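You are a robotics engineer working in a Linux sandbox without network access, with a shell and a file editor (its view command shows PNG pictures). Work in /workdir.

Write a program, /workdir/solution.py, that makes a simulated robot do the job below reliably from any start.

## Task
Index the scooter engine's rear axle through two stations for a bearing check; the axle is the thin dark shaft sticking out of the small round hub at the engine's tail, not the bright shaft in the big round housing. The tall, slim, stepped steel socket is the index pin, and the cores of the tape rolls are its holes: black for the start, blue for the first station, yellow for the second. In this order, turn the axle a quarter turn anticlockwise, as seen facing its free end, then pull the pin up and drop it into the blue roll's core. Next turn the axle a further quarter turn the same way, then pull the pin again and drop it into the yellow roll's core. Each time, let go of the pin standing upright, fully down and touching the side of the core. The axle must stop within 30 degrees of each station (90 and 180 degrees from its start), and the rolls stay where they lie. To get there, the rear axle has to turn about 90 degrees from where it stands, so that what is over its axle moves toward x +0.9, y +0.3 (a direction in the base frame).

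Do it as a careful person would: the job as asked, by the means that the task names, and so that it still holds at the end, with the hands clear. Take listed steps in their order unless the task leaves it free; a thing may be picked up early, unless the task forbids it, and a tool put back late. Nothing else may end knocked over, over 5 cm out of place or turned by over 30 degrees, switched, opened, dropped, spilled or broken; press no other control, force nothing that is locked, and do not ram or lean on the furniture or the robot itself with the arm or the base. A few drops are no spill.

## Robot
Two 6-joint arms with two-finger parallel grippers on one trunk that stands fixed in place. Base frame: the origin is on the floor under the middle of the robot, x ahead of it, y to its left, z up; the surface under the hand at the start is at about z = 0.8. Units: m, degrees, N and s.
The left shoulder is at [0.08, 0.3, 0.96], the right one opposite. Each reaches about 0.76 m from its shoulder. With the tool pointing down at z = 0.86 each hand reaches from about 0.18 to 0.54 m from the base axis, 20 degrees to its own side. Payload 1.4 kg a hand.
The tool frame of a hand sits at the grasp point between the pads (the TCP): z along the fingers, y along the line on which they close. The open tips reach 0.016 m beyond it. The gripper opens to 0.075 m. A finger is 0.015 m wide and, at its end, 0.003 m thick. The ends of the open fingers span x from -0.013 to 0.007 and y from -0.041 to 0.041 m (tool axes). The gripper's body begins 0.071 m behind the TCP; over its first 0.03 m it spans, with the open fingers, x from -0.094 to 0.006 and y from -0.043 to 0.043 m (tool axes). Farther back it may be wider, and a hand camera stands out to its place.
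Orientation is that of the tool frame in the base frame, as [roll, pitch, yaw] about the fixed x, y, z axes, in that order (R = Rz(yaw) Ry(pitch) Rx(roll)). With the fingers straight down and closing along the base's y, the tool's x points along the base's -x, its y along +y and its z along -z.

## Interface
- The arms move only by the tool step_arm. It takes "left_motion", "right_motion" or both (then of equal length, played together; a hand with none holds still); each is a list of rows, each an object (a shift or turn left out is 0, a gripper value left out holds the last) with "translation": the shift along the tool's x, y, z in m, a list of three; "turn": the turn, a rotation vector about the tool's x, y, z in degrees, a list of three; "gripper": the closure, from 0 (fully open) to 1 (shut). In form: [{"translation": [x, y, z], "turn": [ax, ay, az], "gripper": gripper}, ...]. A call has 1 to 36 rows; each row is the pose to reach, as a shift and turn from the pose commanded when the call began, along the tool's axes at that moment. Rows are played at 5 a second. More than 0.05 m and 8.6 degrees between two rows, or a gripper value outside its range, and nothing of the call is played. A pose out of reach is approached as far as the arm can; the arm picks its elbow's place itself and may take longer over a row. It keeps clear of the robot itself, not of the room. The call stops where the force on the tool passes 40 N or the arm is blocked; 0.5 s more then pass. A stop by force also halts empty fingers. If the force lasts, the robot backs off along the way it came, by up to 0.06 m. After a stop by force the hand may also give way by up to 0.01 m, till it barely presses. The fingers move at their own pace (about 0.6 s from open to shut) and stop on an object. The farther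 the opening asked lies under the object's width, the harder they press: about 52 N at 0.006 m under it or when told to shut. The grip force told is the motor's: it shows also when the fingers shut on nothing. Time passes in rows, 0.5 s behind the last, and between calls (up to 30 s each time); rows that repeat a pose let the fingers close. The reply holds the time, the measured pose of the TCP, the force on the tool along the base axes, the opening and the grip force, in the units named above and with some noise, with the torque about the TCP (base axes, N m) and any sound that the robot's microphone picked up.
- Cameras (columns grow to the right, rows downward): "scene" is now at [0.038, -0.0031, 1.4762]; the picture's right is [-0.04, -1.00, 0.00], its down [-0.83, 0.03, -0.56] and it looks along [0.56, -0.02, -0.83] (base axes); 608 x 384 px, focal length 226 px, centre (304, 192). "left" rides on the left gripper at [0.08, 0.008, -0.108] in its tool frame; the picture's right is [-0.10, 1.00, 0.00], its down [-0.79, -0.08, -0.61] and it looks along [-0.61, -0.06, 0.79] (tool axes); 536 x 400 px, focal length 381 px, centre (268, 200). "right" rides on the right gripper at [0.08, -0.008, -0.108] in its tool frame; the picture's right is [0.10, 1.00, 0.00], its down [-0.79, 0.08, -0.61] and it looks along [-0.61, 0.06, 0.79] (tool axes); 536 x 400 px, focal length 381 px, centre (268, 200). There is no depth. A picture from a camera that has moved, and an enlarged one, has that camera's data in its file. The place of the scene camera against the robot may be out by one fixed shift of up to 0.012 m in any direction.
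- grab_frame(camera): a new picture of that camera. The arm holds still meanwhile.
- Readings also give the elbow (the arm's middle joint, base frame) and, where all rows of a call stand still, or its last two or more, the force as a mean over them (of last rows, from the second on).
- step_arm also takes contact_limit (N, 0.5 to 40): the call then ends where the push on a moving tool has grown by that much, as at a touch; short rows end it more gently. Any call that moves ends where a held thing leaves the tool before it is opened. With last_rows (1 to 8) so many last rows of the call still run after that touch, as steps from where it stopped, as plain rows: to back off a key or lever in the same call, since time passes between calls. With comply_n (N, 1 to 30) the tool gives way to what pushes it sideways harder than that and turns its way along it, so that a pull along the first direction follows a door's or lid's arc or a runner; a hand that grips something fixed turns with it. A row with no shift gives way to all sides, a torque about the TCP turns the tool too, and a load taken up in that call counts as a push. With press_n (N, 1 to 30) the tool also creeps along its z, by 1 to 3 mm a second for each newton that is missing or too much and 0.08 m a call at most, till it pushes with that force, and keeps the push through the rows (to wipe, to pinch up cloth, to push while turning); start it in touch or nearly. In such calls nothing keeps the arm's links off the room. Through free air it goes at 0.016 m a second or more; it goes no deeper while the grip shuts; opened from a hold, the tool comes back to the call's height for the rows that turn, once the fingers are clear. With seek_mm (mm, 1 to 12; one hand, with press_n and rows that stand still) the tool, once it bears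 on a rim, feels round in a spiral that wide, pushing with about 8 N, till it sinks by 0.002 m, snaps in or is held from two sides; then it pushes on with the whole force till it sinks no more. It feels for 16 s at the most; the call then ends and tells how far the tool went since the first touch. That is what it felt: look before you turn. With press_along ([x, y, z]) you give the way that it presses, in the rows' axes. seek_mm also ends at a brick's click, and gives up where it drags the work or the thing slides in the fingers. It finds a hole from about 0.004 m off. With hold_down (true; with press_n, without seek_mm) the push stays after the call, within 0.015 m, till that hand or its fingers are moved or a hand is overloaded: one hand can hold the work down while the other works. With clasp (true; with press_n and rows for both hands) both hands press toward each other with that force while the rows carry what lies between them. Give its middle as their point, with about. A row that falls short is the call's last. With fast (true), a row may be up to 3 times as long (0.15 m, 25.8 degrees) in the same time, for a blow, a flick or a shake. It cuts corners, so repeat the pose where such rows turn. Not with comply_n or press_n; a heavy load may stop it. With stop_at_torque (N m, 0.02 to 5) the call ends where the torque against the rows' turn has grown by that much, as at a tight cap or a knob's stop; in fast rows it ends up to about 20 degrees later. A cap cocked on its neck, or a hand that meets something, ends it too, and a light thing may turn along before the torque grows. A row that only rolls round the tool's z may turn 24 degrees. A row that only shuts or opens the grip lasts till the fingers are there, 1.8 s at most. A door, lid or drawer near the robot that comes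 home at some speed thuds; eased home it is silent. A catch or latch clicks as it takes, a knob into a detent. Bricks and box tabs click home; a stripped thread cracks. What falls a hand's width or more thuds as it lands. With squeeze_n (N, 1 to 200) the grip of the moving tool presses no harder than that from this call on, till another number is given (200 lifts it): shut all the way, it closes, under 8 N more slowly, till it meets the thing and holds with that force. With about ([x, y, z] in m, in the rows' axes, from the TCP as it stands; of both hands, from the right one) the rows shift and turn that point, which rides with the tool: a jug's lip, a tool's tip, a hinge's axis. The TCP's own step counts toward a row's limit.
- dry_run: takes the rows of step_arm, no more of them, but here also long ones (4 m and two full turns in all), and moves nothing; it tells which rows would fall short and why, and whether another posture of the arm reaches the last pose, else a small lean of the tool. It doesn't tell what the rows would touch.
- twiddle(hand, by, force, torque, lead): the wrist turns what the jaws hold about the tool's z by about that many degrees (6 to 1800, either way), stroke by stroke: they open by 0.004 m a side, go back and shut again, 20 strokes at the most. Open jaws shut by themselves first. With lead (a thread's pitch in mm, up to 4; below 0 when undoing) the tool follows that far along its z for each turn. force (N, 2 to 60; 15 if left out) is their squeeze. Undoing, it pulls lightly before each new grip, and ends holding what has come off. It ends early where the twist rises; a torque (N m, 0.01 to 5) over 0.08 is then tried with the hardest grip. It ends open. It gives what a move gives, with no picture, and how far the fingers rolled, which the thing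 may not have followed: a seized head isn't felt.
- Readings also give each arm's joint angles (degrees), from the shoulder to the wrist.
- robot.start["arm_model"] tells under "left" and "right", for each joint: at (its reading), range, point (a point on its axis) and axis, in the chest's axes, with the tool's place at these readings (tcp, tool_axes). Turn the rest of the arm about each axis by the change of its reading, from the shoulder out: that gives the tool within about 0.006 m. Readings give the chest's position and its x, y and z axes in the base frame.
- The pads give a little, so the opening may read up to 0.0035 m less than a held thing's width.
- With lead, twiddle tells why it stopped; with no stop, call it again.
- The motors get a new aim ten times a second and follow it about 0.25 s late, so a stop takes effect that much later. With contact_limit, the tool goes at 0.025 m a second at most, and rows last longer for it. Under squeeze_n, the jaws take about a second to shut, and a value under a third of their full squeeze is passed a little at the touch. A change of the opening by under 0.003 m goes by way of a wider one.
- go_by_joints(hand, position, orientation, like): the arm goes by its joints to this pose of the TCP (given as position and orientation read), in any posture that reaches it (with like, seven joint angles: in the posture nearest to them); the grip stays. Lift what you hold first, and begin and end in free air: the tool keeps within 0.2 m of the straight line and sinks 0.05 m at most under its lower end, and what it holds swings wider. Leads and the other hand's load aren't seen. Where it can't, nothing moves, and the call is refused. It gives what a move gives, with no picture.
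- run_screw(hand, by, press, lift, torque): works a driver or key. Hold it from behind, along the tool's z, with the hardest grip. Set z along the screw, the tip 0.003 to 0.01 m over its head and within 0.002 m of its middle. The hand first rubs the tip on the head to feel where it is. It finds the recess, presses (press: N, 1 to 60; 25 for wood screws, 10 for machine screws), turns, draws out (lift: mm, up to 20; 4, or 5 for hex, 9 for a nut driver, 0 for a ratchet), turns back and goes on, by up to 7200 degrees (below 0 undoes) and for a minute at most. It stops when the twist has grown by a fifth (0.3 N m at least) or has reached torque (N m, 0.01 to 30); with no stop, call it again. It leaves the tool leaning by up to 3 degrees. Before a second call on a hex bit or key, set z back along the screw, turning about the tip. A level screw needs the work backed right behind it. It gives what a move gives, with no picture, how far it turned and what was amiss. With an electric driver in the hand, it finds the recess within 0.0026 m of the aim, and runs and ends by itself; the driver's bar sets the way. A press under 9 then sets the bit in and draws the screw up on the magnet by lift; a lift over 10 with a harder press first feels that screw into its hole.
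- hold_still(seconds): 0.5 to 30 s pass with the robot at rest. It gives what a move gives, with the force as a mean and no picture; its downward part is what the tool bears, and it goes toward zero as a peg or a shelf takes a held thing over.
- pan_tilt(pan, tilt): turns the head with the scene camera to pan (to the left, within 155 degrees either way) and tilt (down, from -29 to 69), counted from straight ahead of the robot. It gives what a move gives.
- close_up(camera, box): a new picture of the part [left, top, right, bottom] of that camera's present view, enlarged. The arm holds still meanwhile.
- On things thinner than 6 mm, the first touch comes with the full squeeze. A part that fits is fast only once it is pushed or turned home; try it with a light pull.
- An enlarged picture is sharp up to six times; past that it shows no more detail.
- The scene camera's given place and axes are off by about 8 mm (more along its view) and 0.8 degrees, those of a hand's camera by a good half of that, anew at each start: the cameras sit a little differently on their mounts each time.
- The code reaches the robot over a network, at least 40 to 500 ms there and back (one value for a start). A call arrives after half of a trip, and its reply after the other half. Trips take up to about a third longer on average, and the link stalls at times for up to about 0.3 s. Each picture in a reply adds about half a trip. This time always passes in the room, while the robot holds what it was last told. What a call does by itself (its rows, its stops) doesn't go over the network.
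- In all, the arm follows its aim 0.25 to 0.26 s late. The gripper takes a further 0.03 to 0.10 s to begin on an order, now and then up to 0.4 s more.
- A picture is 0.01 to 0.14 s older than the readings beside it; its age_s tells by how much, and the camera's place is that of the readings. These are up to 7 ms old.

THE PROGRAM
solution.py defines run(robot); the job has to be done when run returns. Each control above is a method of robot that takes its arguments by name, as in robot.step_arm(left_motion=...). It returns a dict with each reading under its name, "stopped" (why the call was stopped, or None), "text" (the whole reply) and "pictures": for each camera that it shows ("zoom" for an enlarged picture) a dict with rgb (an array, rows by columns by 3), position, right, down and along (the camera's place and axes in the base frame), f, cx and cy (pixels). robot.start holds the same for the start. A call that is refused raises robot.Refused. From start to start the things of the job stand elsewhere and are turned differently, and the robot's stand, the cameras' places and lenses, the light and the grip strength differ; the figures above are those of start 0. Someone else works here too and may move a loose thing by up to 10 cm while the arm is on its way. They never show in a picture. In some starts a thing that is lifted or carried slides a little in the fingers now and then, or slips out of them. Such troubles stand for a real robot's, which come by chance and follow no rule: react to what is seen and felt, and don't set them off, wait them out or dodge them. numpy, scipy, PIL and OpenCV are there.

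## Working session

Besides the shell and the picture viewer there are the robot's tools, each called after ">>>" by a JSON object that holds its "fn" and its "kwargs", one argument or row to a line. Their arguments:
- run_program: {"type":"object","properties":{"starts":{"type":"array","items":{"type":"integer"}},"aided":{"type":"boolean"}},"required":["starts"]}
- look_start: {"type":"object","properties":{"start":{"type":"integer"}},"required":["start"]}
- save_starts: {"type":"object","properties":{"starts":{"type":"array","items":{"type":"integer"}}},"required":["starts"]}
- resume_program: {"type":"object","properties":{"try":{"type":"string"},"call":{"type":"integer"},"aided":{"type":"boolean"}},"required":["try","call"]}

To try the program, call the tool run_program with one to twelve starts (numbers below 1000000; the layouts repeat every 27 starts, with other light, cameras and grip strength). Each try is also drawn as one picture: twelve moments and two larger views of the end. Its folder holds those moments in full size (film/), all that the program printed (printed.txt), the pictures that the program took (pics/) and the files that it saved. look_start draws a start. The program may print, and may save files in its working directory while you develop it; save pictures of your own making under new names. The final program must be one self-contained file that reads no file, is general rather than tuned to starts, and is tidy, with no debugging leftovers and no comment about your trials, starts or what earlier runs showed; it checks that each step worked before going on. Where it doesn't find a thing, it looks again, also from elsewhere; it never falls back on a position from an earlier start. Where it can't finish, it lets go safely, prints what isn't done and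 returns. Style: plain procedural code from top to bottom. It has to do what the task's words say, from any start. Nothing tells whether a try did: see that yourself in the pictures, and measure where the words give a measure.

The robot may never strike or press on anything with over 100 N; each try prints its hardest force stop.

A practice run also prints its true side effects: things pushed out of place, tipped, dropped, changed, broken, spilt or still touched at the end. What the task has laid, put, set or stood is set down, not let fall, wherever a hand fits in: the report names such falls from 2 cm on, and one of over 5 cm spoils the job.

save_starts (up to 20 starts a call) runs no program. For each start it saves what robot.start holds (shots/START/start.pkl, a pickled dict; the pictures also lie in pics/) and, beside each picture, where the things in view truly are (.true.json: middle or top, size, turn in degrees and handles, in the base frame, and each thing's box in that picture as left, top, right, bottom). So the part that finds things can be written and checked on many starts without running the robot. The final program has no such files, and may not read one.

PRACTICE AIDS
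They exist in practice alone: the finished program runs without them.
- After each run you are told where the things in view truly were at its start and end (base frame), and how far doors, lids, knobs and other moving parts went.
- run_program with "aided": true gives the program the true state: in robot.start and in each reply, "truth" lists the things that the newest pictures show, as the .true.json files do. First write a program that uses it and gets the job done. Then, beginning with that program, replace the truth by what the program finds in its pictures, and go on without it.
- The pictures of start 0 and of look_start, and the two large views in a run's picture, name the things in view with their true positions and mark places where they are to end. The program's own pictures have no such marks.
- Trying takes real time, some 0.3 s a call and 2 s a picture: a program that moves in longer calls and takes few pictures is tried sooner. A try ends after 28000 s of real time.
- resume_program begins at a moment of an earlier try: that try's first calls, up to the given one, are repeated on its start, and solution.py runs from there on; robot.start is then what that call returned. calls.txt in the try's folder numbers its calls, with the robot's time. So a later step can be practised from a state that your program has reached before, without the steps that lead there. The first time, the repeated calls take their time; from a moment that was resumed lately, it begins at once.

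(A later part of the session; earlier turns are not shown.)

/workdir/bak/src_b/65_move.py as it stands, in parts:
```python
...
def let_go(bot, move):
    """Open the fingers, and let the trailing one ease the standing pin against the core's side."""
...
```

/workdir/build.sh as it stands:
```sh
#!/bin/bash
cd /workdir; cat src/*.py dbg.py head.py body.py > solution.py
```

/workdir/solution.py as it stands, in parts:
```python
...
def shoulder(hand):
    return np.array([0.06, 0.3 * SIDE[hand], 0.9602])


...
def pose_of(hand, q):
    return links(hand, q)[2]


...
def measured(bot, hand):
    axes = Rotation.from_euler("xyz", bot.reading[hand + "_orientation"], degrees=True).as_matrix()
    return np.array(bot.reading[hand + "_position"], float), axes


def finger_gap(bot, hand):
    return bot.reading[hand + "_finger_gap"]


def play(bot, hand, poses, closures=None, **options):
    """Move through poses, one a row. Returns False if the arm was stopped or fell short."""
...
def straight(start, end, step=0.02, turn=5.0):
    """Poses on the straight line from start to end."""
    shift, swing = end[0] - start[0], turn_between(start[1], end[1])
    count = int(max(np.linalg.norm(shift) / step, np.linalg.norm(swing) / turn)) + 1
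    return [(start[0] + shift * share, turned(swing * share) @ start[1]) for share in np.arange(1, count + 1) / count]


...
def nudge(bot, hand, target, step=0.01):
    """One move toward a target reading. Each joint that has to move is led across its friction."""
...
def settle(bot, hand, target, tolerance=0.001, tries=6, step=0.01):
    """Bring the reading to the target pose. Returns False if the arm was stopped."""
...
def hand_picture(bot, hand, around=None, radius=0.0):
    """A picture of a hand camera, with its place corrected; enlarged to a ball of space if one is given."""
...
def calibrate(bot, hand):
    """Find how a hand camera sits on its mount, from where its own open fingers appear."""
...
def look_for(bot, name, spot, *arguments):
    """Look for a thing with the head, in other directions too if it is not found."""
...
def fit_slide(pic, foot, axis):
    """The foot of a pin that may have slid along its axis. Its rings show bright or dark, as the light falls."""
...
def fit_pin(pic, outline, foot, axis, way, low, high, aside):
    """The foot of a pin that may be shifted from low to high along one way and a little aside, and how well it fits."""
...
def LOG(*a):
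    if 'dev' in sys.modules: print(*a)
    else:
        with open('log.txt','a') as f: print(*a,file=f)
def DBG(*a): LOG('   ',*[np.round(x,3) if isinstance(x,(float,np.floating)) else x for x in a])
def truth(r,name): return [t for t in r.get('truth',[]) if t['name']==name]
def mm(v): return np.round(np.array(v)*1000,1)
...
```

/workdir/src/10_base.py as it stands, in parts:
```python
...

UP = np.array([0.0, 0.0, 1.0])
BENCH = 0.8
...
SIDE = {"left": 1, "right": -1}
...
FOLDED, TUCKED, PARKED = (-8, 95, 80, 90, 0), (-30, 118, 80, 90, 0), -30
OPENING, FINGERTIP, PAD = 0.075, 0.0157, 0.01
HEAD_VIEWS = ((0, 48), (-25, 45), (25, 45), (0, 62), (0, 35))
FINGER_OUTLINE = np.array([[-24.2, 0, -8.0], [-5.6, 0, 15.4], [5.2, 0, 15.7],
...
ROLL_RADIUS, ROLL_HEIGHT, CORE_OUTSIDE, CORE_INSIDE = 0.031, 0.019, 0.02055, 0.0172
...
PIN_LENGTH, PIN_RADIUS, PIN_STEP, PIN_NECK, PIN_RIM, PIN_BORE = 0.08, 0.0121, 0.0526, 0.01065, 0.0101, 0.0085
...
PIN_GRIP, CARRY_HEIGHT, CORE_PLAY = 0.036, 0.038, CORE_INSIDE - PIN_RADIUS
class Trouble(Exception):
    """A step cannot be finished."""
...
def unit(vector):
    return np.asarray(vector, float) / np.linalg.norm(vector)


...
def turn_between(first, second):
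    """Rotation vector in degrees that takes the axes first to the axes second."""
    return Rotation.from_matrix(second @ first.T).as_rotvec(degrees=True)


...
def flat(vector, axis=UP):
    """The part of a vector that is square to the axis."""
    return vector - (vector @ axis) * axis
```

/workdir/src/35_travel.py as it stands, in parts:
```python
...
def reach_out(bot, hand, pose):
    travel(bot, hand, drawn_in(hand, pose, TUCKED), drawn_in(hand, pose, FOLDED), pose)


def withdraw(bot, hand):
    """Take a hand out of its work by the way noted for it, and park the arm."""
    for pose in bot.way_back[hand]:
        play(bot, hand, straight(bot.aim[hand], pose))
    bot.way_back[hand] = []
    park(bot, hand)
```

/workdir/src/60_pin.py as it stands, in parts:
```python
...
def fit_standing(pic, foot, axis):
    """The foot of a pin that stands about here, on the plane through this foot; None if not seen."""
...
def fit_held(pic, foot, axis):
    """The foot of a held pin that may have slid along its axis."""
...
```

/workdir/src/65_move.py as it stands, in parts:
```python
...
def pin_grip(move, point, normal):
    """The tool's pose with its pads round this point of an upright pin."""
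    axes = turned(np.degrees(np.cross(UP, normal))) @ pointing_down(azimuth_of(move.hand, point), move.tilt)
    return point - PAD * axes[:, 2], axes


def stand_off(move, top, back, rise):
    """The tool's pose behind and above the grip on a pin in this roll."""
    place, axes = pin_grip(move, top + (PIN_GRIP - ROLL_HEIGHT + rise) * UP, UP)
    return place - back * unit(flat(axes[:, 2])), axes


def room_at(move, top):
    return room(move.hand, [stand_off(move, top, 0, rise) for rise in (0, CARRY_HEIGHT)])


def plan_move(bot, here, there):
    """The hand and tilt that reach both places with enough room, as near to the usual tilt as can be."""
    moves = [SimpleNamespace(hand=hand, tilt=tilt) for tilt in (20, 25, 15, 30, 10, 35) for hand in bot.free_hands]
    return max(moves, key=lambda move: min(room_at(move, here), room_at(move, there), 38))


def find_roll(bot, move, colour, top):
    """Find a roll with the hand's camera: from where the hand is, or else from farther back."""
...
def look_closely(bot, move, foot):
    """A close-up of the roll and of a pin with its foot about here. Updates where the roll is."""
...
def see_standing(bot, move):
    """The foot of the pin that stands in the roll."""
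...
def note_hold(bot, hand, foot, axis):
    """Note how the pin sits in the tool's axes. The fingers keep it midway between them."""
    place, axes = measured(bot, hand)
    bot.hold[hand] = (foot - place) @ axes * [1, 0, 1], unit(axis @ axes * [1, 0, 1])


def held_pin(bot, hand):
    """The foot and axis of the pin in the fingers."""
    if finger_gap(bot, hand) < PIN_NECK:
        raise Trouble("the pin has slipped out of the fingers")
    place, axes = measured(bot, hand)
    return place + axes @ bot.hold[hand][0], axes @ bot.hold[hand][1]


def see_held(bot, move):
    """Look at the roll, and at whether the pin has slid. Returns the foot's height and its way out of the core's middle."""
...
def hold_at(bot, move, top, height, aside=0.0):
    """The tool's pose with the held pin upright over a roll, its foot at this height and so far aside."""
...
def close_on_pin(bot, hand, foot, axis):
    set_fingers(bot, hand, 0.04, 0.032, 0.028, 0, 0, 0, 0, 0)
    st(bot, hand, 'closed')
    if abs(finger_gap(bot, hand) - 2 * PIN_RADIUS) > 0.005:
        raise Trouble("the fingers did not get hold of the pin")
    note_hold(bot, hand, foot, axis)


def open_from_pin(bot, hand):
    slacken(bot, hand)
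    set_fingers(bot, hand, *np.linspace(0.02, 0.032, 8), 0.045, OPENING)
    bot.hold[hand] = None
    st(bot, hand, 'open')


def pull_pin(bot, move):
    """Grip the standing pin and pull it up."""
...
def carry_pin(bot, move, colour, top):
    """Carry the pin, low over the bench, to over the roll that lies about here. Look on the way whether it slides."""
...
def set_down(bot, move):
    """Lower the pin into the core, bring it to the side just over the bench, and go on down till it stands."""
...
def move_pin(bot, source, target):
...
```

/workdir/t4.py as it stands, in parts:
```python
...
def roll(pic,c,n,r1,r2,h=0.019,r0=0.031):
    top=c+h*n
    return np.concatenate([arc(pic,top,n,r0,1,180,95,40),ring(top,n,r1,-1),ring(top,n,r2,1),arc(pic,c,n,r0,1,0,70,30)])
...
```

```bash
cd /workdir; cat src/60_pin.py src/65_move.py src/70_fallen.py
```

```text
# ---------------------------------------------------------------------------------- seeing the pin and the rolls

def fit_roll(pic, colour, top, normal, spread):
    """The middle of a roll's top and its upward direction in a hand's picture; None if not seen."""
    pixels = int(spread * pic["f"] / np.linalg.norm(top - pic["position"])) + 2
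    depths = np.linspace(-1, 1, 9) * min(spread, 0.03)
    score, shift = search(pic, roll_outline(pic, top, normal, colour), pixels, depths, 1.5)
    x, quality = fit(pic, lambda x: roll_outline(pic, top + shift + x[:3], leaned(normal, x[3:]), colour),
                     [0.005] * 3 + [0.05] * 2, (6, 3, 2))
    top, normal = top + shift + x[:3], leaned(normal, x[3:])
    tape, core = (ring(top, normal, radius, 1, 48, GREY)[:, 0] for radius in (0.026, 0.019))
    shown = in_view(pic, tape) & in_view(pic, core)
    if shown.mean() < 0.3:
        return None
    tape, core = (np.median(colours(pic, points[shown]), axis=0) for points in (tape, core))
    seen = min(TAPE_COLOUR, key=lambda name: abs((tape - core - TAPE_COLOUR[name]) @ TINT))
    DBG('roll', colour, score, quality, mm(top), np.degrees(normal[:2]).round(1), 'tape', (tape - core).round(2), seen)
    return (top, normal) if min(score / 0.3, quality / 0.4) > (1 + shown.mean()) / 2 and seen == colour else None


def grid(first, first_steps, second, second_steps):
    """All shifts by so many steps along one way and so many along another."""
    return np.stack(np.meshgrid(first_steps, second_steps), -1).reshape(-1, 2) @ [first, second]


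def standing_outline(pic, foot, axis):
    """The pin's edges above the roll. Its side mirrors the bench, while its step and its top mirror the grey ceiling."""
    top = foot + PIN_LENGTH * axis
    return np.concatenate([sides(pic, foot, axis, PIN_RADIUS, ROLL_HEIGHT, PIN_STEP - 0.004, 16, WARM),
                           sides(pic, foot, axis, PIN_RADIUS, ROLL_HEIGHT, PIN_STEP - 0.012, 8, np.negative(TINT)),
                           sides(pic, foot, axis, PIN_NECK, PIN_STEP + 0.004, PIN_LENGTH - 0.003, 12, WARM),
                           arc(pic, foot + PIN_STEP * axis, axis, PIN_RADIUS, 1, 0, 80, 20, TINT),
                           arc(pic, foot + (PIN_STEP + 0.0009) * axis, axis, PIN_NECK, -1, 0, 70, 16, TINT),
                           arc(pic, top - 0.0007 * axis, axis, PIN_NECK, 1, 0, 75, 12, TINT),
                           arc(pic, top, axis, PIN_BORE, 1, 0, 65, 14, GREY),
                           arc(pic, top, axis, PIN_RIM, 1, 180, 45, 14, WARM)])


def fit_standing(pic, foot, axis):
    """The foot of a pin that stands about here, on the plane through this foot; None if not seen."""
    ways, steps = np.array(across(axis)), np.arange(-0.0064, 0.0065, 0.0004)
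    shifts = grid(ways[0], steps, ways[1], steps)
    foot = foot + shifts[sweep(pic, standing_outline(pic, foot, axis), shifts, 1.5).argmax()]
    x, quality = fit(pic, lambda x: standing_outline(pic, foot + x @ ways, axis), [0.001, 0.001])
    DBG('pin standing', 0, quality, mm(foot + x @ ways), np.degrees(axis[:2]).round(1))
    return foot + x @ ways if quality > 0.36 else None


def ring_scores(pic, foot, axis, shifts):
    """How well the rings round the pin show at each of these shifts. They are bright or dark, as the light falls."""
    return sum(np.abs(sweep(pic, arc(pic, foot + height * axis, axis, radius, 1, 0, 60, 14, GREY), shifts)) for height, radius in PIN_RINGS)


def fit_held(pic, foot, axis):
    """The foot of a held pin that may have slid along its axis."""
    top = foot + PIN_LENGTH * axis
    shifts = grid(axis, np.arange(-0.045, 0.01, 0.0003), unit(np.cross(axis, pic["position"] - foot)), np.arange(-0.002, 0.0021, 0.0004))
    scores = ring_scores(pic, foot, axis, shifts)
    for part in (arc(pic, top, axis, PIN_BORE, 1, 0, 60, 14, GREY), arc(pic, top, axis, PIN_RIM - 0.0003, 1, 180, 60, 14, GREY),
                 sides(pic, foot, axis, PIN_RADIUS, 0.002, PIN_GRIP, 14, WARM)):
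        scores += sweep(pic, part, shifts)
    DBG('pin held', scores.max() / 8, mm(shifts[scores.argmax()] @ axis), mm(foot + shifts[scores.argmax()]), np.degrees(axis[:2]).round(1))
    return foot + shifts[scores.argmax()]
# ---------------------------------------------------------------------------------- moving the pin
# A move's state: the hand and its tilt, and the roll that it is at (colour, top, normal).

def pin_grip(move, point, normal):
    """The tool's pose with its pads round this point of an upright pin."""
    axes = turned(np.degrees(np.cross(UP, normal))) @ pointing_down(azimuth_of(move.hand, point), move.tilt)
    return point - PAD * axes[:, 2], axes


def stand_off(move, top, back, rise):
    """The tool's pose behind and above the grip on a pin in this roll."""
    place, axes = pin_grip(move, top + (PIN_GRIP - ROLL_HEIGHT + rise) * UP, UP)
    return place - back * unit(flat(axes[:, 2])), axes


def room_at(move, top):
    return room(move.hand, [stand_off(move, top, 0, rise) for rise in (0, CARRY_HEIGHT)])


def plan_move(bot, here, there):
    """The hand and tilt that reach both places with enough room, as near to the usual tilt as can be."""
    moves = [SimpleNamespace(hand=hand, tilt=tilt) for tilt in (20, 25, 15, 30, 10, 35) for hand in bot.free_hands]
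    return max(moves, key=lambda move: min(room_at(move, here), room_at(move, there), 38))


def find_roll(bot, move, colour, top):
    """Find a roll with the hand's camera: from where the hand is, or else from farther back."""
    for spread in (0.04, 0.08, 0.12):
        roll = fit_roll(hand_picture(bot, move.hand), colour, top, move.normal, spread)
        if roll is not None:
            move.colour, (move.top, move.normal) = colour, roll
            return
        place, axes = bot.aim[move.hand]
        play(bot, move.hand, straight((place, axes), (place - 0.035 * unit(flat(axes[:, 2])), axes), 0.015))
    raise Trouble(f"the hand did not find the {colour} roll")


def look_closely(bot, move, foot):
    """A close-up of the roll and of a pin with its foot about here. Updates where the roll is."""
    for _ in range(2):
        pic = hand_picture(bot, move.hand, [move.top - ROLL_HEIGHT / 2 * UP, foot + PIN_LENGTH * UP], [0.04, 0.022])
        roll = fit_roll(pic, move.colour, move.top, move.normal, 0.014)
        if roll is not None:
            move.top, move.normal = roll
            return pic
    raise Trouble(f"the {move.colour} roll is not where it was")


def see_standing(bot, move):
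    """The foot of the pin that stands in the roll."""
    pic = look_closely(bot, move, move.top - ROLL_HEIGHT * UP)
    near = unit(flat(pic["position"] - move.top, move.normal))
    foot, quality = fit_pin(pic, standing_outline, move.top - ROLL_HEIGHT * move.normal, move.normal, near, -0.0064, 0.0065, 0.0064)
    if quality < 0.36:
        raise Trouble(f"the pin does not stand in the {move.colour} roll")
    report(bot, move, (foot, move.normal), 'stands')
    return foot


def note_hold(bot, hand, foot, axis):
    """Note how the pin sits in the tool's axes. The fingers keep it midway between them."""
    place, axes = measured(bot, hand)
    bot.hold[hand] = (foot - place) @ axes * [1, 0, 1], unit(axis @ axes * [1, 0, 1])


def held_pin(bot, hand):
    """The foot and axis of the pin in the fingers."""
    if finger_gap(bot, hand) < PIN_NECK:
        raise Trouble("the pin has slipped out of the fingers")
    place, axes = measured(bot, hand)
    return place + axes @ bot.hold[hand][0], axes @ bot.hold[hand][1]


def see_held(bot, move):
    """Look at the roll, and at whether the pin has slid. Returns the foot's height and its way out of the core's middle."""
    foot, axis = held_pin(bot, move.hand)
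    pic = look_closely(bot, move, foot)
    foot, _ = fit_pin(pic, pin_outline, fit_slide(pic, foot, axis), axis, axis, 0.0, 0.0001, 0.0016)
    note_hold(bot, move.hand, foot, axis)
    report(bot, move, (foot, axis), 'held')
    return (foot - move.top) @ move.normal + ROLL_HEIGHT, np.linalg.norm(flat(foot - move.top, move.normal))


def hold_at(bot, move, top, height, aside=0.0):
    """The tool's pose with the held pin upright over a roll, its foot at this height and so far aside."""
    foot, axis = held_pin(bot, move.hand)
    place, axes = measured(bot, move.hand)
    swing = turned((azimuth_of(move.hand, top) - azimuth_of(move.hand, foot)) * move.normal)
    swing = turned(np.degrees(np.cross(swing @ axis, move.normal))) @ swing
    return top + (height - ROLL_HEIGHT) * move.normal + swing @ (place - foot + aside * axes[:, 1]), swing @ axes


def close_on_pin(bot, hand, foot, axis):
    set_fingers(bot, hand, 0.04, 0.032, 0.028, 0, 0, 0, 0, 0)
    st(bot, hand, 'closed')
    if abs(finger_gap(bot, hand) - 2 * PIN_RADIUS) > 0.005:
        raise Trouble("the fingers did not get hold of the pin")
    note_hold(bot, hand, foot, axis)


def open_from_pin(bot, hand):
    slacken(bot, hand)
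    set_fingers(bot, hand, *np.linspace(0.02, 0.032, 8), 0.045, OPENING)
    bot.hold[hand] = None
    st(bot, hand, 'open')


def pull_pin(bot, move):
    """Grip the standing pin and pull it up."""
    hand = move.hand
    for _ in range(5):
        foot = see_standing(bot, move)
        grip = pin_grip(move, foot + PIN_GRIP * move.normal, move.normal)
        if (np.abs((grip[0] - measured(bot, hand)[0]) @ grip[1]) < [0.003, 0.0015, 0.003]).all():
            break
        if not settle(bot, hand, grip, 0.0015, 2):
            raise Trouble("the hand met something at the pin")
    close_on_pin(bot, hand, see_standing(bot, move) if _ == 4 else foot, move.normal)
    for _ in range(4):
        settle(bot, hand, hold_at(bot, move, move.top, CARRY_HEIGHT), 0.003, 2)
        if see_held(bot, move)[0] > CARRY_HEIGHT - 0.005:
            return
    raise Trouble("the pin did not come up")


def carry_pin(bot, move, colour, top):
    """Carry the pin, low over the bench, to over the roll that lies about here. Look on the way whether it slides."""
    hand = move.hand
    end = top - 0.001 * move.tilt * unit(flat(top - shoulder(hand)))
    for place in np.linspace(move.top, end, int(np.linalg.norm(end - move.top) / 0.03) + 2)[1:]:
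        arrived = nudge(bot, hand, hold_at(bot, move, place, CARRY_HEIGHT))
        st(bot, hand, 'carried')
        foot, axis = held_pin(bot, hand)
        if not arrived:
            raise Trouble("the arm was stopped while it carried the pin")
        note_hold(bot, hand, fit_slide(hand_picture(bot, hand, [foot, foot + PIN_LENGTH * axis], 0.022), foot, axis), axis)
    find_roll(bot, move, colour, top)
    settle(bot, hand, hold_at(bot, move, move.top, CARRY_HEIGHT - 0.003), 0.003, 2)


def set_down(bot, move):
    """Lower the pin into the core, bring it to the side just over the bench, and go on down till it stands."""
    pushes = 0
    for step in range(24):
        height, off = see_held(bot, move)
        if height < 0.001 * max(pushes, 1):
            st(bot, move.hand, 'down')
            return
        if height > ROLL_HEIGHT - 0.002 and off > 0.003:
            goal = np.clip(height - 0.004, 0.026, 0.032), 0.0
        elif height > 0.006:
            goal = max(height - 0.008, 0.0035), np.interp(height, (0.012, 0.028), (CORE_PLAY / 2, 0.0))
        elif off < CORE_PLAY - 0.001 and step < 16:
            goal = 0.003, CORE_PLAY
        else:
            goal, pushes = (height - 0.003, CORE_PLAY), pushes + 1
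        nudge(bot, move.hand, hold_at(bot, move, move.top, *goal))
    raise Trouble("the pin did not go down into the core")


def take_up_play(bot, move):
    """Close the last of the play between the standing pin and the core's side.

    A finger on the pin would only tip it, so a fingertip eases the roll against it by that little.
    """
    hand = move.hand

    def beside_roll(height):
        _, axes = pin_grip(move, move.top, move.normal)
        return move.top + (height - ROLL_HEIGHT) * move.normal - FINGERTIP * axes[:, 2] - 0.003 * side * axes[:, 1], axes

    side = np.sign((see_standing(bot, move) - move.top) @ pin_grip(move, move.top, move.normal)[1][:, 1])
    settle(bot, hand, beside_roll(0.028), 0.0015, 3)
    see_standing(bot, move)
    for _ in range(4):
        if not settle(bot, hand, beside_roll(0.01), 0.002, 3):
            raise Trouble(f"the hand met something at the {move.colour} roll")
        off = flat(see_standing(bot, move) - move.top, move.normal)
        place, axes = measured(bot, hand)
        toward = side * axes[:, 1]
        play_left = max(np.sqrt(max(CORE_PLAY ** 2 - off @ off + (off @ toward) ** 2, 0)) - off @ toward, 0)
        gap = max(2 * (ROLL_RADIUS + (move.top - place) @ toward - play_left - 0.0015), 2 * ROLL_RADIUS)
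        DBG('play', mm(play_left), 'gap', mm(gap), 'clear', mm(OPENING / 2 - ROLL_RADIUS - (move.top - place) @ toward), 'tip', mm((place + FINGERTIP * axes[:, 2] - move.top) @ move.normal + ROLL_HEIGHT))
        set_fingers(bot, hand, *np.linspace(OPENING - 0.003, min(gap, OPENING - 0.003), 16))
        set_fingers(bot, hand, OPENING, OPENING)
        st(bot, hand, 'pushed')
        if np.linalg.norm(flat(see_standing(bot, move) - move.top, move.normal)) > CORE_PLAY - 0.0001:
            hand_picture(bot, hand, move.top + CORE_INSIDE * toward, 0.01)
            return
    raise Trouble("the pin does not touch the core's side")


def move_pin(bot, source, target):
    here = look_for(bot, f"the {source} roll", spot_roll, source)
    there = look_for(bot, f"the {target} roll", spot_roll, target)
    move = plan_move(bot, here, there)
    hand, move.normal = move.hand, UP
    DBG('move', hand, move.tilt, room_at(move, here), room_at(move, there))
    calibrate(bot, hand)
    reach_out(bot, hand, stand_off(move, here, 0.055, 0.07))
    st(bot, hand, 'hover')
    find_roll(bot, move, source, here)
    there = there + move.top - here
    settle(bot, hand, stand_off(move, move.top, 0.03, 0.035), 0.003, 1)
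    bot.way_back[hand] = [stand_off(move, move.top, 0.03, 0.07)]
    pull_pin(bot, move)
    carry_pin(bot, move, target, there)
    bot.way_back[hand] = [stand_off(move, move.top, 0.03, 0.07)]
    set_down(bot, move)
    open_from_pin(bot, hand)
    take_up_play(bot, move)
    withdraw(bot, hand)




# ---------------------------------------------------------------------------------- seeing a fallen pin
# Its edges are bright or dark as the light falls, so only their directions count.

def line_directions(pic, blur):
    """The direction of the lines in a picture as complex numbers of twice that angle, near 1 in size on clear lines."""
    down, right = np.gradient(np.stack([channel(pic, weights) for weights in np.eye(3)], -1), axis=(0, 1))
    real, imaginary, energy = (cv2.GaussianBlur(each.sum(-1), (0, 0), blur)
                               for each in (down ** 2 - right ** 2, -2 * right * down, down ** 2 + right ** 2))
    around = cv2.GaussianBlur(energy, (0, 0), BIG * (blur + 1))
    return np.pad(((real + 1j * imaginary) / (energy + KB * around + EPS * np.median(energy)))[1:-1, 1:-1], 1)


def pin_lines0():
    """Short lines on a pin along z that is seen from x: their middles, their spans, and which end must face the camera."""
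    lines = []
    for angle, weight in ((-90, 1), (-50, WI), (-17, WI), (17, WI), (50, WI), (90, 1)):
        out = turned(angle * UP)[:, 0]
        lines += [[*(height * UP + (PIN_RADIUS if height < PIN_STEP else PIN_NECK) * out), *(0.006 * weight * UP), 0]
                  for height in (0.004, 0.011, 0.021, 0.028, 0.035, 0.042, 0.049, 0.058, 0.064, 0.07, 0.076)]
    for height, radius, middle, end in ((0, PIN_RADIUS, 0, 0), (0.016, PIN_RADIUS, 0, 0), (0.053, 0.0117, 0, 0), (PIN_LENGTH, PIN_RIM, 0, 0),
                                        (0, PIN_RADIUS, 180, -1), (0, 0.006, 0, -1), (0, 0.006, 180, -1),
                                        (PIN_LENGTH, PIN_RIM, 180, 1), (PIN_LENGTH, PIN_BORE, 0, 1), (PIN_LENGTH, PIN_BORE, 180, 1)):
        for axes in turned((middle + np.linspace(-60, 60, 7))[:, None] * UP):
            lines.append([*(height * UP + radius * axes[:, 0]), *((WE if end else WR) * radius * axes[:, 1]), end])
    lines = np.array(lines)
    return lines[:, :3] - PIN_LENGTH / 2 * UP, lines[:, 3:6], lines[:, 6]


def pin_scores(pic, field, middles, axes):
    """How well the pin shows in each of many poses."""
    points, spans, ends = pin_lines()
    sight = pic["position"] - middles
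    side = np.cross(axes, sight)
    side /= np.linalg.norm(side, axis=1, keepdims=True)
    frames = np.stack([np.cross(side, axes), side, axes], 1)
    at, ahead = (project(pic, middles[:, None] + each @ frames) for each in (points, points + 0.01 * spans))
    along = (ahead - at) @ [1, 1j]
    length = np.abs(along) * np.linalg.norm(sight, axis=1, keepdims=True) / (0.01 * pic["f"])
    length *= (ends == 0) | (ends * (sight * axes).sum(1, keepdims=True) > PIN_LENGTH / 2)
    u, v = np.clip(at, 0, np.array(field.shape[::-1]) - 1).astype(int).transpose(2, 0, 1)
    evidence = (field[v, u] * along.conj() / along).real * length
    lengthwise = spans[:, 2] > 0
    return np.minimum(*(evidence[:, part].sum(1) / (length[:, part].sum(1) + l0) for part, l0 in ((lengthwise, L0), (~lengthwise, L1)))) * MN + (1 - MN) * evidence.sum(1) / (length.sum(1) + L0 + L1)


def on_bench(pic, middles, axes):
    """Poses moved along the line of sight till they touch the bench."""
    height = PIN_LENGTH / 2 * np.abs(axes[:, 2:]) + PIN_RADIUS * np.sqrt(1 - axes[:, 2:] ** 2)
    sight = middles - pic["position"]
    return pic["position"] + sight * (BENCH + height - pic["position"][2]) / sight[:, 2:]


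def fit_fallen(pic, middles, axes, rests):
    """The best pose of the pin (score, middle, axis) that a crowd of guesses leads to."""
    chance = np.random.default_rng(0)
    pixels = pic["f"] / np.linalg.norm(middles[0] - pic["position"])
    for size in np.geomspace(SIZE0, 0.0004, 10):
        field = line_directions(pic, max(size * pixels, 0.7))
        if rests:
            middles = on_bench(pic, middles, axes)
        scores = np.concatenate([pin_scores(pic, field, middles[k:k + 2000], axes[k:k + 2000]) for k in range(0, len(axes), 2000)])
        best = np.argsort(-scores)[:max(len(axes) // 40, 40)]
        found = scores[best[0]], middles[best[0]], axes[best[0]]
        sight = unit(found[1] - pic["position"])
        middles = np.repeat(middles[best], 20 if len(best) > 40 else 40, 0)
        middles += size * (chance.normal(size=middles.shape) * 0.6 + 2 * chance.normal(size=(len(middles), 1)) * sight)
        axes = np.repeat(axes[best], len(middles) // len(best), 0) + 25 * size * chance.normal(size=middles.shape)
        axes /= np.linalg.norm(axes, axis=1, keepdims=True)
    return found
EPS,SIZE0,WI,WR,WE,L0=2,0.002,0.5,0.6,0.2,0.1
KB,BIG=1,2
_L={}
def pin_lines():
    if (WI,WR,WE) not in _L: _L[WI,WR,WE]=pin_lines0()
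    return _L[WI,WR,WE]
L1,MN=0.05,1
```

```bash
cd /workdir; cat dbg.py head.py body_full.py body_pin.py body_topple.py dev.py lg.sh; cat t34.py
```

```text
import warnings, json, sys
warnings.simplefilter('ignore')
np.set_printoptions(precision=4,suppress=True,linewidth=220)
def LOG(*a):
    if 'dev' in sys.modules: print(*a)
    else:
        with open('log.txt','a') as f: print(*a,file=f)
def DBG(*a): LOG('   ',*[np.round(x,3) if isinstance(x,(float,np.floating)) else x for x in a])
def truth(r,name): return [t for t in r.get('truth',[]) if t['name']==name]
def mm(v): return np.round(np.array(v)*1000,1)
def st(bot,h,tag):
    r=bot.reading; p,R=measured(bot,h); t=truth(r,'rear axle'); k=truth(r,'deep socket')
    LOG(f'{tag:8s} t',r['time'],r['stopped'],'ANG',t[0]['now'] if t else None,'off',mm(R.T@(p-bot.aim[h][0])),np.round(R.T@turn_between(bot.aim[h][1],R),1),'F',r[h+'_ft_force'],'gap',r[h+'_finger_gap'],r[h+'_finger_force'],*([k[0]['centre'],k[0].get('tilt'),[x['centre'][:2] for x in truth(r,'insulating tape')]] if k else []))
def setup(robot):
    bot=SimpleNamespace(robot=robot,reading=robot.start,axle_turn=0.0,camera_shift={h:np.zeros(3) for h in SIDE},camera_quality={h:0 for h in SIDE},way_back={h:[] for h in SIDE},slack={h:np.zeros(6) for h in SIDE},free_hands=list(SIDE),hold={h:None for h in SIDE})
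    bot.aim={h:measured(bot,h) for h in SIDE}; bot.first_pose=dict(bot.aim)
    return bot
def report(bot,move,pin,tag):
    n=move.normal; y=unit(flat(measured(bot,move.hand)[1][:,1],n)); W=np.array([np.cross(y,n),y,n])
    LOG(f'{tag:8s} t',bot.reading['time'],'FOOT',mm(W@(pin[0]-move.top+ROLL_HEIGHT*n)),'lean',np.degrees(W[:2]@pin[1]).round(2),'rim',mm(np.linalg.norm(flat(pin[0]+ROLL_HEIGHT*pin[1]-move.top,n))),*(['hold',mm(bot.hold[move.hand][0]),np.degrees(bot.hold[move.hand][1][:2]).round(1)] if tag=='held' else []))
def run(robot):
    bot=setup(robot)
    try:
        for h in SIDE: park(bot,h)
        turn_axle(bot,90); move_pin(bot,'black','blue'); turn_axle(bot,180); move_pin(bot,'blue','yellow')
        st(bot,'left','end')
    except Trouble as t:
        print('TROUBLE',t); LOG('TROUBLE',t)
        for h in SIDE:
            robot.grab_frame(camera=h)
            if bot.way_back[h]:
                st(bot,h,'trouble')
                if finger_gap(bot,h)<0.01:
                    set_fingers(bot,h,0.03,OPENING); withdraw(bot,h); st(bot,h,'after')
        robot.grab_frame(camera='scene')
def run(robot):
    bot=setup(robot)
    try:
        for h in SIDE: park(bot,h)
        hub=look_for(bot,'axle',spot_hub); bot.free_hands=[hand for hand in SIDE if (bot.first_pose[hand][0] - hub[0]) @ hub[1] > -0.03]
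        move_pin(bot,'black','blue'); move_pin(bot,'blue','yellow')
        st(bot,'left','end')
    except Trouble as t:
        print('TROUBLE',t); LOG('TROUBLE',t); robot.grab_frame(camera='scene'); robot.grab_frame(camera='left'); robot.grab_frame(camera='right')
def run(robot):
    bot=setup(robot)
    rng=np.random.default_rng(int(robot.start['pictures']['scene']['rgb'].sum()))
    for h in SIDE: park(bot,h)
    hub=look_for(bot,'axle',spot_hub); bot.free_hands=[hand for hand in SIDE if (bot.first_pose[hand][0] - hub[0]) @ hub[1] > -0.03]
    here=look_for(bot,'black',spot_roll,'black'); there=look_for(bot,'blue',spot_roll,'blue')
    move=plan_move(bot,here,there); hand,move.normal=move.hand,UP
    calibrate(bot,hand); reach_out(bot,hand,stand_off(move,here,0.055,0.07)); find_roll(bot,move,'black',here)
    there=there+move.top-here
    settle(bot,hand,stand_off(move,move.top,0.03,0.035),0.003,1)
    pull_pin(bot,move); carry_pin(bot,move,'blue',there)
    kind=rng.choice(['core','bench','bench','rim']); az=rng.uniform(0,360); way=turned(az*UP)@[1,0,0]
    LOG('KIND',kind,az); print('KIND',kind,round(az))
    if kind=='core': spot,h=move.top,0.012
    elif kind=='rim': spot,h=move.top+0.02*(turned(rng.uniform(0,360)*UP)@[1,0,0]),0.025
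    else: spot,h=move.top+0.06*(turned(rng.uniform(0,360)*UP)@[1,0,0]),0.012
    settle(bot,hand,hold_at(bot,move,spot,0.036),0.003,2); settle(bot,hand,hold_at(bot,move,spot,h),0.002,2)
    foot,axis=held_pin(bot,hand); p,R=bot.aim[hand]; S=turned(24*np.cross(UP,way)); c=foot+(0.007 if kind=='core' else 0)*axis
    play(bot,hand,straight((p,R),(c+S@(p-c),S@R)))
    for k in range(8):
        p,R=bot.aim[hand]; play(bot,hand,[(p-0.003*UP,R)]); LOG('lower',mm(bot.aim[hand][0][2]),mm(measured(bot,hand)[0][2]),bot.reading[hand+'_ft_force'],truth(bot.reading,'deep socket')[:1])
        if measured(bot,hand)[0][2]-bot.aim[hand][0][2]>0.012: break
    slacken(bot,hand); set_fingers(bot,hand,OPENING,OPENING)
    p,R=bot.aim[hand]; play(bot,hand,straight((p,R),(p+0.09*UP,R))); park(bot,hand)
    r=robot.grab_frame(camera='scene'); view=r['pictures']['scene']; t=truth(r,'deep socket')[0]; LOG('TRUE',t); c=np.array(t['centre'])
    enlarged(bot,'scene',view,c,0.06)
    top=np.r_[c[:2],BENCH+ROLL_HEIGHT]; move=plan_move(bot,top,top); hand=move.hand; calibrate(bot,hand)
    reach_out(bot,hand,stand_off(move,top,0.055,0.07)); hand_picture(bot,hand); hand_picture(bot,hand,c,0.07)
    settle(bot,hand,(c+0.08*UP,pointing_down(azimuth_of(hand,c),0)),0.003,1); hand_picture(bot,hand); hand_picture(bot,hand,c,0.06)
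    LOG('SHIFT',hand,bot.camera_shift[hand].tolist()); park(bot,hand)
import glob, pickle, os, sys, json, time
from PIL import Image
exec(''.join(open(f).read() for f in sorted(glob.glob('/workdir/src/*.py')))+open('/workdir/dbg.py').read())
def load(f):
    f=f[:-4] if f.endswith('.png') else f
    p=json.load(open(f+'.json')); p={k:(np.array(v) if isinstance(v,list) else v) for k,v in p.items()}
    p['rgb']=np.array(Image.open(f+'.png').convert('RGB')); return p
def draw(p,curves,k=2,gamma=0.8):
    im=cv2.resize((255*(p['rgb']/255.)**gamma).astype(np.uint8),None,fx=k,fy=k,interpolation=cv2.INTER_CUBIC)
    for j,C in enumerate(curves):
        C=np.array(C); C=C[:,0] if C.ndim==3 else C
        for u,v in (project(p,C) if C.shape[-1]==3 else C): cv2.circle(im,(int(u*k),int(v*k)),1,[(0,255,0),(255,0,255),(0,255,255)][j%3],-1)
    return im
def sheet(ims,n,out='my/a.png'):
    h=max(i.shape[0] for i in ims); w=max(i.shape[1] for i in ims); M=np.zeros((h*((len(ims)+n-1)//n),w*n,3),np.uint8)
    for k,i in enumerate(ims): M[(k//n)*h:(k//n)*h+i.shape[0],(k%n)*w:(k%n)*w+i.shape[1]]=i
    Image.fromarray(M).save(out)
Ss=sorted(int(x) for x in os.listdir('/workdir/shots') if os.path.exists(f'/workdir/shots/{x}/start.pkl'))
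def shot(s): return pickle.load(open(f'/workdir/shots/{s}/start.pkl','rb'))
def crop(pic,c,curves=(),r=0.058,size=330,gamma=0.7):
    u,v=project(pic,c)*2; w=2*r*pic['f']/np.linalg.norm(c-pic['position']); k=size/(2*w)
    return cv2.warpAffine(draw(pic,list(curves),2,gamma),np.float32([[k,0,k*(w-u)],[0,k,k*(w-v)]]),(size,size),flags=cv2.INTER_AREA)
#!/bin/bash
grep -v -E "^    (roll|pin|hub|spot|line|plan) |nudge" $1/log.txt | sed -E 's/ off \[.*\] F / F /; s/ None ANG/ A/; s/ F \[[^]]*\]//; s/  +/ /g; s/\[ /[/g' | cut -c1-140
from t25 import *
import ast
def ang(a): return f'el{np.degrees(np.arcsin(a[2])):.0f} az{np.degrees(np.arctan2(a[1],a[0])):.0f}'
def guesses(c,spread,n,rng):
    axes=rng.normal(size=(n,3))*[1,1,1]; axes[:,2]=np.abs(axes[:,2])*rng.choice([0,1],n); axes/=np.linalg.norm(axes,axis=1,keepdims=True)
    return c+rng.uniform(-spread,spread,(n,3))*[1,1,0],axes
def lines(pic,m,a):
    side=unit(np.cross(a,pic['position']-m)); P,D,E=pin_lines(); return (m+P@np.array([np.cross(side,a),side,a]))[(E==0)|(E*((pic['position']-m)@a)>0.04)]
if __name__=='__main__':
  ims=[[],[],[]]; rng=np.random.default_rng(1)
  for s in (112,113,114,115,116,117):
    L=open(f'runs/024_start{s}/log.txt').read().split('\n'); T=ast.literal_eval([l for l in L if l.startswith('TRUE')][0][5:]); c=np.array(T['centre'])
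    fs=sorted(glob.glob(f'runs/024_start{s}/pics/*.png'))[-5:]
    pic=load(fs[0]); t=time.time(); sc,m,a=fit_fallen(pic,*guesses(c,0.045,100000,rng),True); t=time.time()-t
    ims[0].append(crop(pic,m,[lines(pic,m,a)])); o=f'{s} {T["tilt"]} {t:.1f}s {sc:.2f} {ang(a)} {mm(m-c)}'
    for j,k in ((1,2),(2,4)):
        pic=load(fs[k]); n=40000; A=a+0.1*rng.normal(size=(n,3)); A/=np.linalg.norm(A,axis=1,keepdims=True)
        s2,m2,a2=fit_fallen(pic,m+0.013*rng.normal(size=(n,3)),A,False); o+=f' | {s2:.2f} {ang(a2)} {mm(m2-c)}'; ims[j].append(crop(pic,m2,[lines(pic,m2,a2)]))
    print(o)
  sheet(sum(ims,[]),6)
```

```bash
cd /workdir; python - <<'EOF'
import re
s=open('src/65_move.py').read()
s=s.replace('''    near = unit(flat(pic["position"] - move.top, move.normal))
    foot, quality = fit_pin(pic, standing_outline, move.top - ROLL_HEIGHT * move.normal, move.normal, near, -0.0064, 0.0065, 0.0064)
    if quality < 0.36:
''','''    foot = fit_standing(pic, move.top - ROLL_HEIGHT * move.normal, move.normal)
    if foot is None:
''')
s=s.replace('''    """Note how the pin sits in the tool's axes. The fingers keep it midway between them."""
    place, axes = measured(bot, hand)
    bot.hold[hand] = (foot - place) @ axes * [1, 0, 1], unit(axis @ axes * [1, 0, 1])
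''','''    """Note how the pin sits in the tool's axes. The pads keep it parallel to them."""
    place, axes = measured(bot, hand)
    bot.hold[hand] = (foot - place) @ axes, unit(axis @ axes * [1, 0, 1])
''')
s=s.replace('''    pic = look_closely(bot, move, foot)
    foot, _ = fit_pin(pic, pin_outline, fit_slide(pic, foot, axis), axis, axis, 0.0, 0.0001, 0.0016)
    note_hold''','''    foot = fit_held(look_closely(bot, move, foot), foot, axis)
    note_hold''')
s=s.replace('''        raise Trouble("the fingers did not get hold of the pin")
    note_hold(bot, hand, foot, axis)
''','''        raise Trouble("the fingers did not get hold of the pin")
    place, axes = measured(bot, hand)
    note_hold(bot, hand, place + flat(foot - place, axes[:, 1]), axis)
''')
s=s.replace('''    for _ in range(5):
        foot = see_standing(bot, move)
        grip = pin_grip(move, foot + PIN_GRIP * move.normal, move.normal)
''','''    foot = see_standing(bot, move)
    for _ in range(5):
        grip = pin_grip(move, foot + PIN_GRIP * move.normal, move.normal)
''')
s=s.replace('''            raise Trouble("the hand met something at the pin")
    close_on_pin(bot, hand, see_standing(bot, move) if _ == 4 else foot, move.normal)
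    for _ in range(4):
        settle(bot, hand, hold_at(bot, move, move.top, CARRY_HEIGHT), 0.003, 2)
        if see_held(bot, move)[0] > CARRY_HEIGHT - 0.005:
            return
''','''            raise Trouble("the hand met something at the pin")
        foot = see_standing(bot, move)
    close_on_pin(bot, hand, foot, move.normal)
    for _ in range(4):
        settle(bot, hand, hold_at(bot, move, move.top, CARRY_HEIGHT), 0.003, 2)
        height, _ = see_held(bot, move)
        if np.linalg.norm(bot.hold[hand][0] - [0, 0, PAD]) > PIN_STEP + 0.005:
            raise Trouble("the pin has slid too far in the fingers")
        if height > CARRY_HEIGHT - 0.005:
            return
''')
s=s.replace('''        note_hold(bot, hand, fit_slide(hand_picture(bot, hand, [foot, foot + PIN_LENGTH * axis], 0.022), foot, axis), axis)
''','''        seen = fit_held(hand_picture(bot, hand, [foot, foot + PIN_LENGTH * axis], 0.022), foot, axis)
        note_hold(bot, hand, seen, axis)
        if (foot - seen) @ axis > 0.005:
            settle(bot, hand, hold_at(bot, move, place, CARRY_HEIGHT), 0.003, 2)
''')
s=s.replace('''def take_up_play(bot, move):''','''def lower_till_touch(bot, hand):
    """Lower the hand till it stops following, as what it holds stands on something."""
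    heights = []
    while len(heights) < 4 or heights[-4] - heights[-1] > 0.002:
        place, axes = bot.aim[hand]
        if not play(bot, hand, [(place - 0.0035 * UP, axes)]):
            return
        heights.append(measured(bot, hand)[0][2])
        LOG('lower', mm(place[2] - 0.0035), mm(heights[-1]), bot.reading[hand + '_ft_force'])


def put_back(bot, move):
    """Set the held pin down by feel, in the roll that the hand saw last."""
    foot, _ = held_pin(bot, move.hand)
    if np.linalg.norm(flat(foot - move.top)) > CORE_PLAY:
        for top in (foot + flat(move.top - foot) * 0 + (move.top - foot) @ UP * UP, move.top):
            settle(bot, move.hand, hold_at(bot, move, top, CARRY_HEIGHT), 0.002, 3)
    nudge(bot, move.hand, hold_at(bot, move, move.top, ROLL_HEIGHT + 0.005))
    lower_till_touch(bot, move.hand)


def take_up_play(bot, move):''')
s=s.replace("for top in (foot + flat(move.top - foot) * 0 + (move.top - foot) @ UP * UP, move.top):","for top in (move.top + flat(foot - move.top), move.top):")
s=s.replace('''            hand_picture(bot, hand, move.top + CORE_INSIDE * toward, 0.01)
''','')
i=s.index('def move_pin')
s=s[:i]+'''def move_pin(bot, target):
    """Take the pin from where it stands to the core of the target roll."""
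    here = look_for(bot, f"the {bot.pin_roll} roll", spot_roll, bot.pin_roll)
    there = look_for(bot, f"the {target} roll", spot_roll, target)
    move = bot.move = plan_move(bot, here, there)
    hand, move.normal = move.hand, UP
    DBG('move', hand, move.tilt, room_at(move, here), room_at(move, there))
    calibrate(bot, hand)
    reach_out(bot, hand, stand_off(move, here, 0.055, 0.07))
    st(bot, hand, 'hover')
    find_roll(bot, move, bot.pin_roll, here)
    there = there + move.top - here
    settle(bot, hand, stand_off(move, move.top, 0.03, 0.035), 0.003, 1)
    if bot.pin_roll != target:
        pull_pin(bot, move)
        carry_pin(bot, move, target, there)
        bot.pin_roll = target
        set_down(bot, move)
        let_go(bot, hand)
    take_up_play(bot, move)
    withdraw(bot, hand)


'''
s=s.replace('def open_from_pin(bot, hand):\n','def let_go(bot, hand):\n    """Open the fingers gently."""\n')
open('src/65_move.py','w').write(s)

s=open('src/35_travel.py').read()
s=s.replace('''    """Take a hand out of its work by the way noted for it, and park the arm."""
    for pose in bot.way_back[hand]:
        play(bot, hand, straight(bot.aim[hand], pose))
    bot.way_back[hand] = []
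''','''    """Take a hand out of its work by the way noted for it, lift it over the pin's height, and park the arm."""
    while bot.way_back[hand]:
        play(bot, hand, straight(bot.aim[hand], bot.way_back[hand].pop(0)))
    place, axes = bot.aim[hand]
    rise = BENCH + SAFE_HEIGHT - place[2]
    if rise > 0:
        play(bot, hand, straight((place, axes), (place + rise * (UP - 0.35 * unit(flat(place - shoulder(hand)))), axes)))
''')
open('src/35_travel.py','w').write(s)
s=open('src/10_base.py').read()
s=s.replace("OPENING, FINGERTIP, PAD = 0.075, 0.0157, 0.01\n","OPENING, FINGERTIP, PAD, SAFE_HEIGHT = 0.075, 0.0157, 0.01, 0.118\n")
open('src/10_base.py','w').write(s)
EOF
cat > src/90_run.py <<'EOF'
# ---------------------------------------------------------------------------------- the job

def set_up(robot):
    """What the program keeps track of."""
    bot = SimpleNamespace(robot=robot, reading=robot.start, free_hands=list(SIDE), axle_turn=0.0, pin_roll="black", move=None)
    bot.first_pose = {hand: measured(bot, hand) for hand in SIDE}
    bot.aim = dict(bot.first_pose)
    bot.slack = {hand: np.zeros(6) for hand in SIDE}
    bot.camera_shift = {hand: np.zeros(3) for hand in SIDE}
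    bot.camera_quality = {hand: 0.0 for hand in SIDE}
    bot.way_back = {hand: [] for hand in SIDE}
    bot.hold = {hand: None for hand in SIDE}
    return bot


def clear_hands(bot):
    """Set down what is held, let go, and park both arms."""
    for hand in SIDE:
        if bot.hold[hand] is not None and finger_gap(bot, hand) > PIN_NECK:
            put_back(bot, bot.move)
        if finger_gap(bot, hand) < OPENING - 0.004:
            let_go(bot, hand)
        withdraw(bot, hand)


def run(robot):
    bot = set_up(robot)
    steps = [("turning the axle to the first station", turn_axle, 90), ("moving the pin to the blue roll", move_pin, "blue"),
             ("turning the axle to the second station", turn_axle, 180), ("moving the pin to the yellow roll", move_pin, "yellow")]
    failures = 0
    while True:
        try:
            clear_hands(bot)
            if not steps or failures >= ATTEMPTS:
                break
            _, step, goal = steps[0]
            step(bot, goal)
            steps, failures = steps[1:], 0
        except (Trouble, robot.Refused) as trouble:
            print(f"Trouble: {trouble}")
            LOG('TROUBLE', trouble)
            failures += 1
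            if failures > ATTEMPTS + 2:
                break
    print("Not done: " + ", ".join(name for name, _, _ in steps) if steps else "Done.")


EOF
sed -i 's/^UP = np.array(\[0.0, 0.0, 1.0\])/ATTEMPTS = 5\nUP = np.array([0.0, 0.0, 1.0])/' src/10_base.py
echo >> src/70_fallen.py; echo >> src/70_fallen.py
cat > head.py <<'EOF'
def st(bot,h,tag):
    r=bot.reading; p,R=measured(bot,h); t=truth(r,'rear axle'); k=truth(r,'deep socket')
    LOG(f'{tag:8s} t',r['time'],r['stopped'],'ANG',t[0]['now'] if t else None,'off',mm(R.T@(p-bot.aim[h][0])),np.round(R.T@turn_between(bot.aim[h][1],R),1),'F',r[h+'_ft_force'],'gap',r[h+'_finger_gap'],r[h+'_finger_force'],*([k[0]['centre'],k[0].get('tilt'),[x['centre'][:2] for x in truth(r,'insulating tape')]] if k else []))
setup=set_up
def report(bot,move,pin,tag):
    n=move.normal; y=unit(flat(measured(bot,move.hand)[1][:,1],n)); W=np.array([np.cross(y,n),y,n])
    LOG(f'{tag:8s} t',bot.reading['time'],'FOOT',mm(W@(pin[0]-move.top+ROLL_HEIGHT*n)),'lean',np.degrees(W[:2]@pin[1]).round(2),'rim',mm(np.linalg.norm(flat(pin[0]+ROLL_HEIGHT*pin[1]-move.top,n))),*(['hold',mm(bot.hold[move.hand][0]),np.degrees(bot.hold[move.hand][1][:2]).round(1)] if tag=='held' else []))
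EOF
: > body.py; ./build.sh; python -c "
import solution as s, numpy as np
for h in s.SIDE: print(s.pose_of(h,np.r_[s.PARKED,s.TUCKED])[0], s.pose_of(h,np.r_[0,s.FOLDED])[0])"; python -m pyflakes solution.py 2>&1 | head
```

```text
[0.1792 0.3688 1.0131] [0.296  0.3    1.0503]
[ 0.1792 -0.3688  1.0131] [ 0.296  -0.3     1.0503]
python3.13: No module named pyflakes
```

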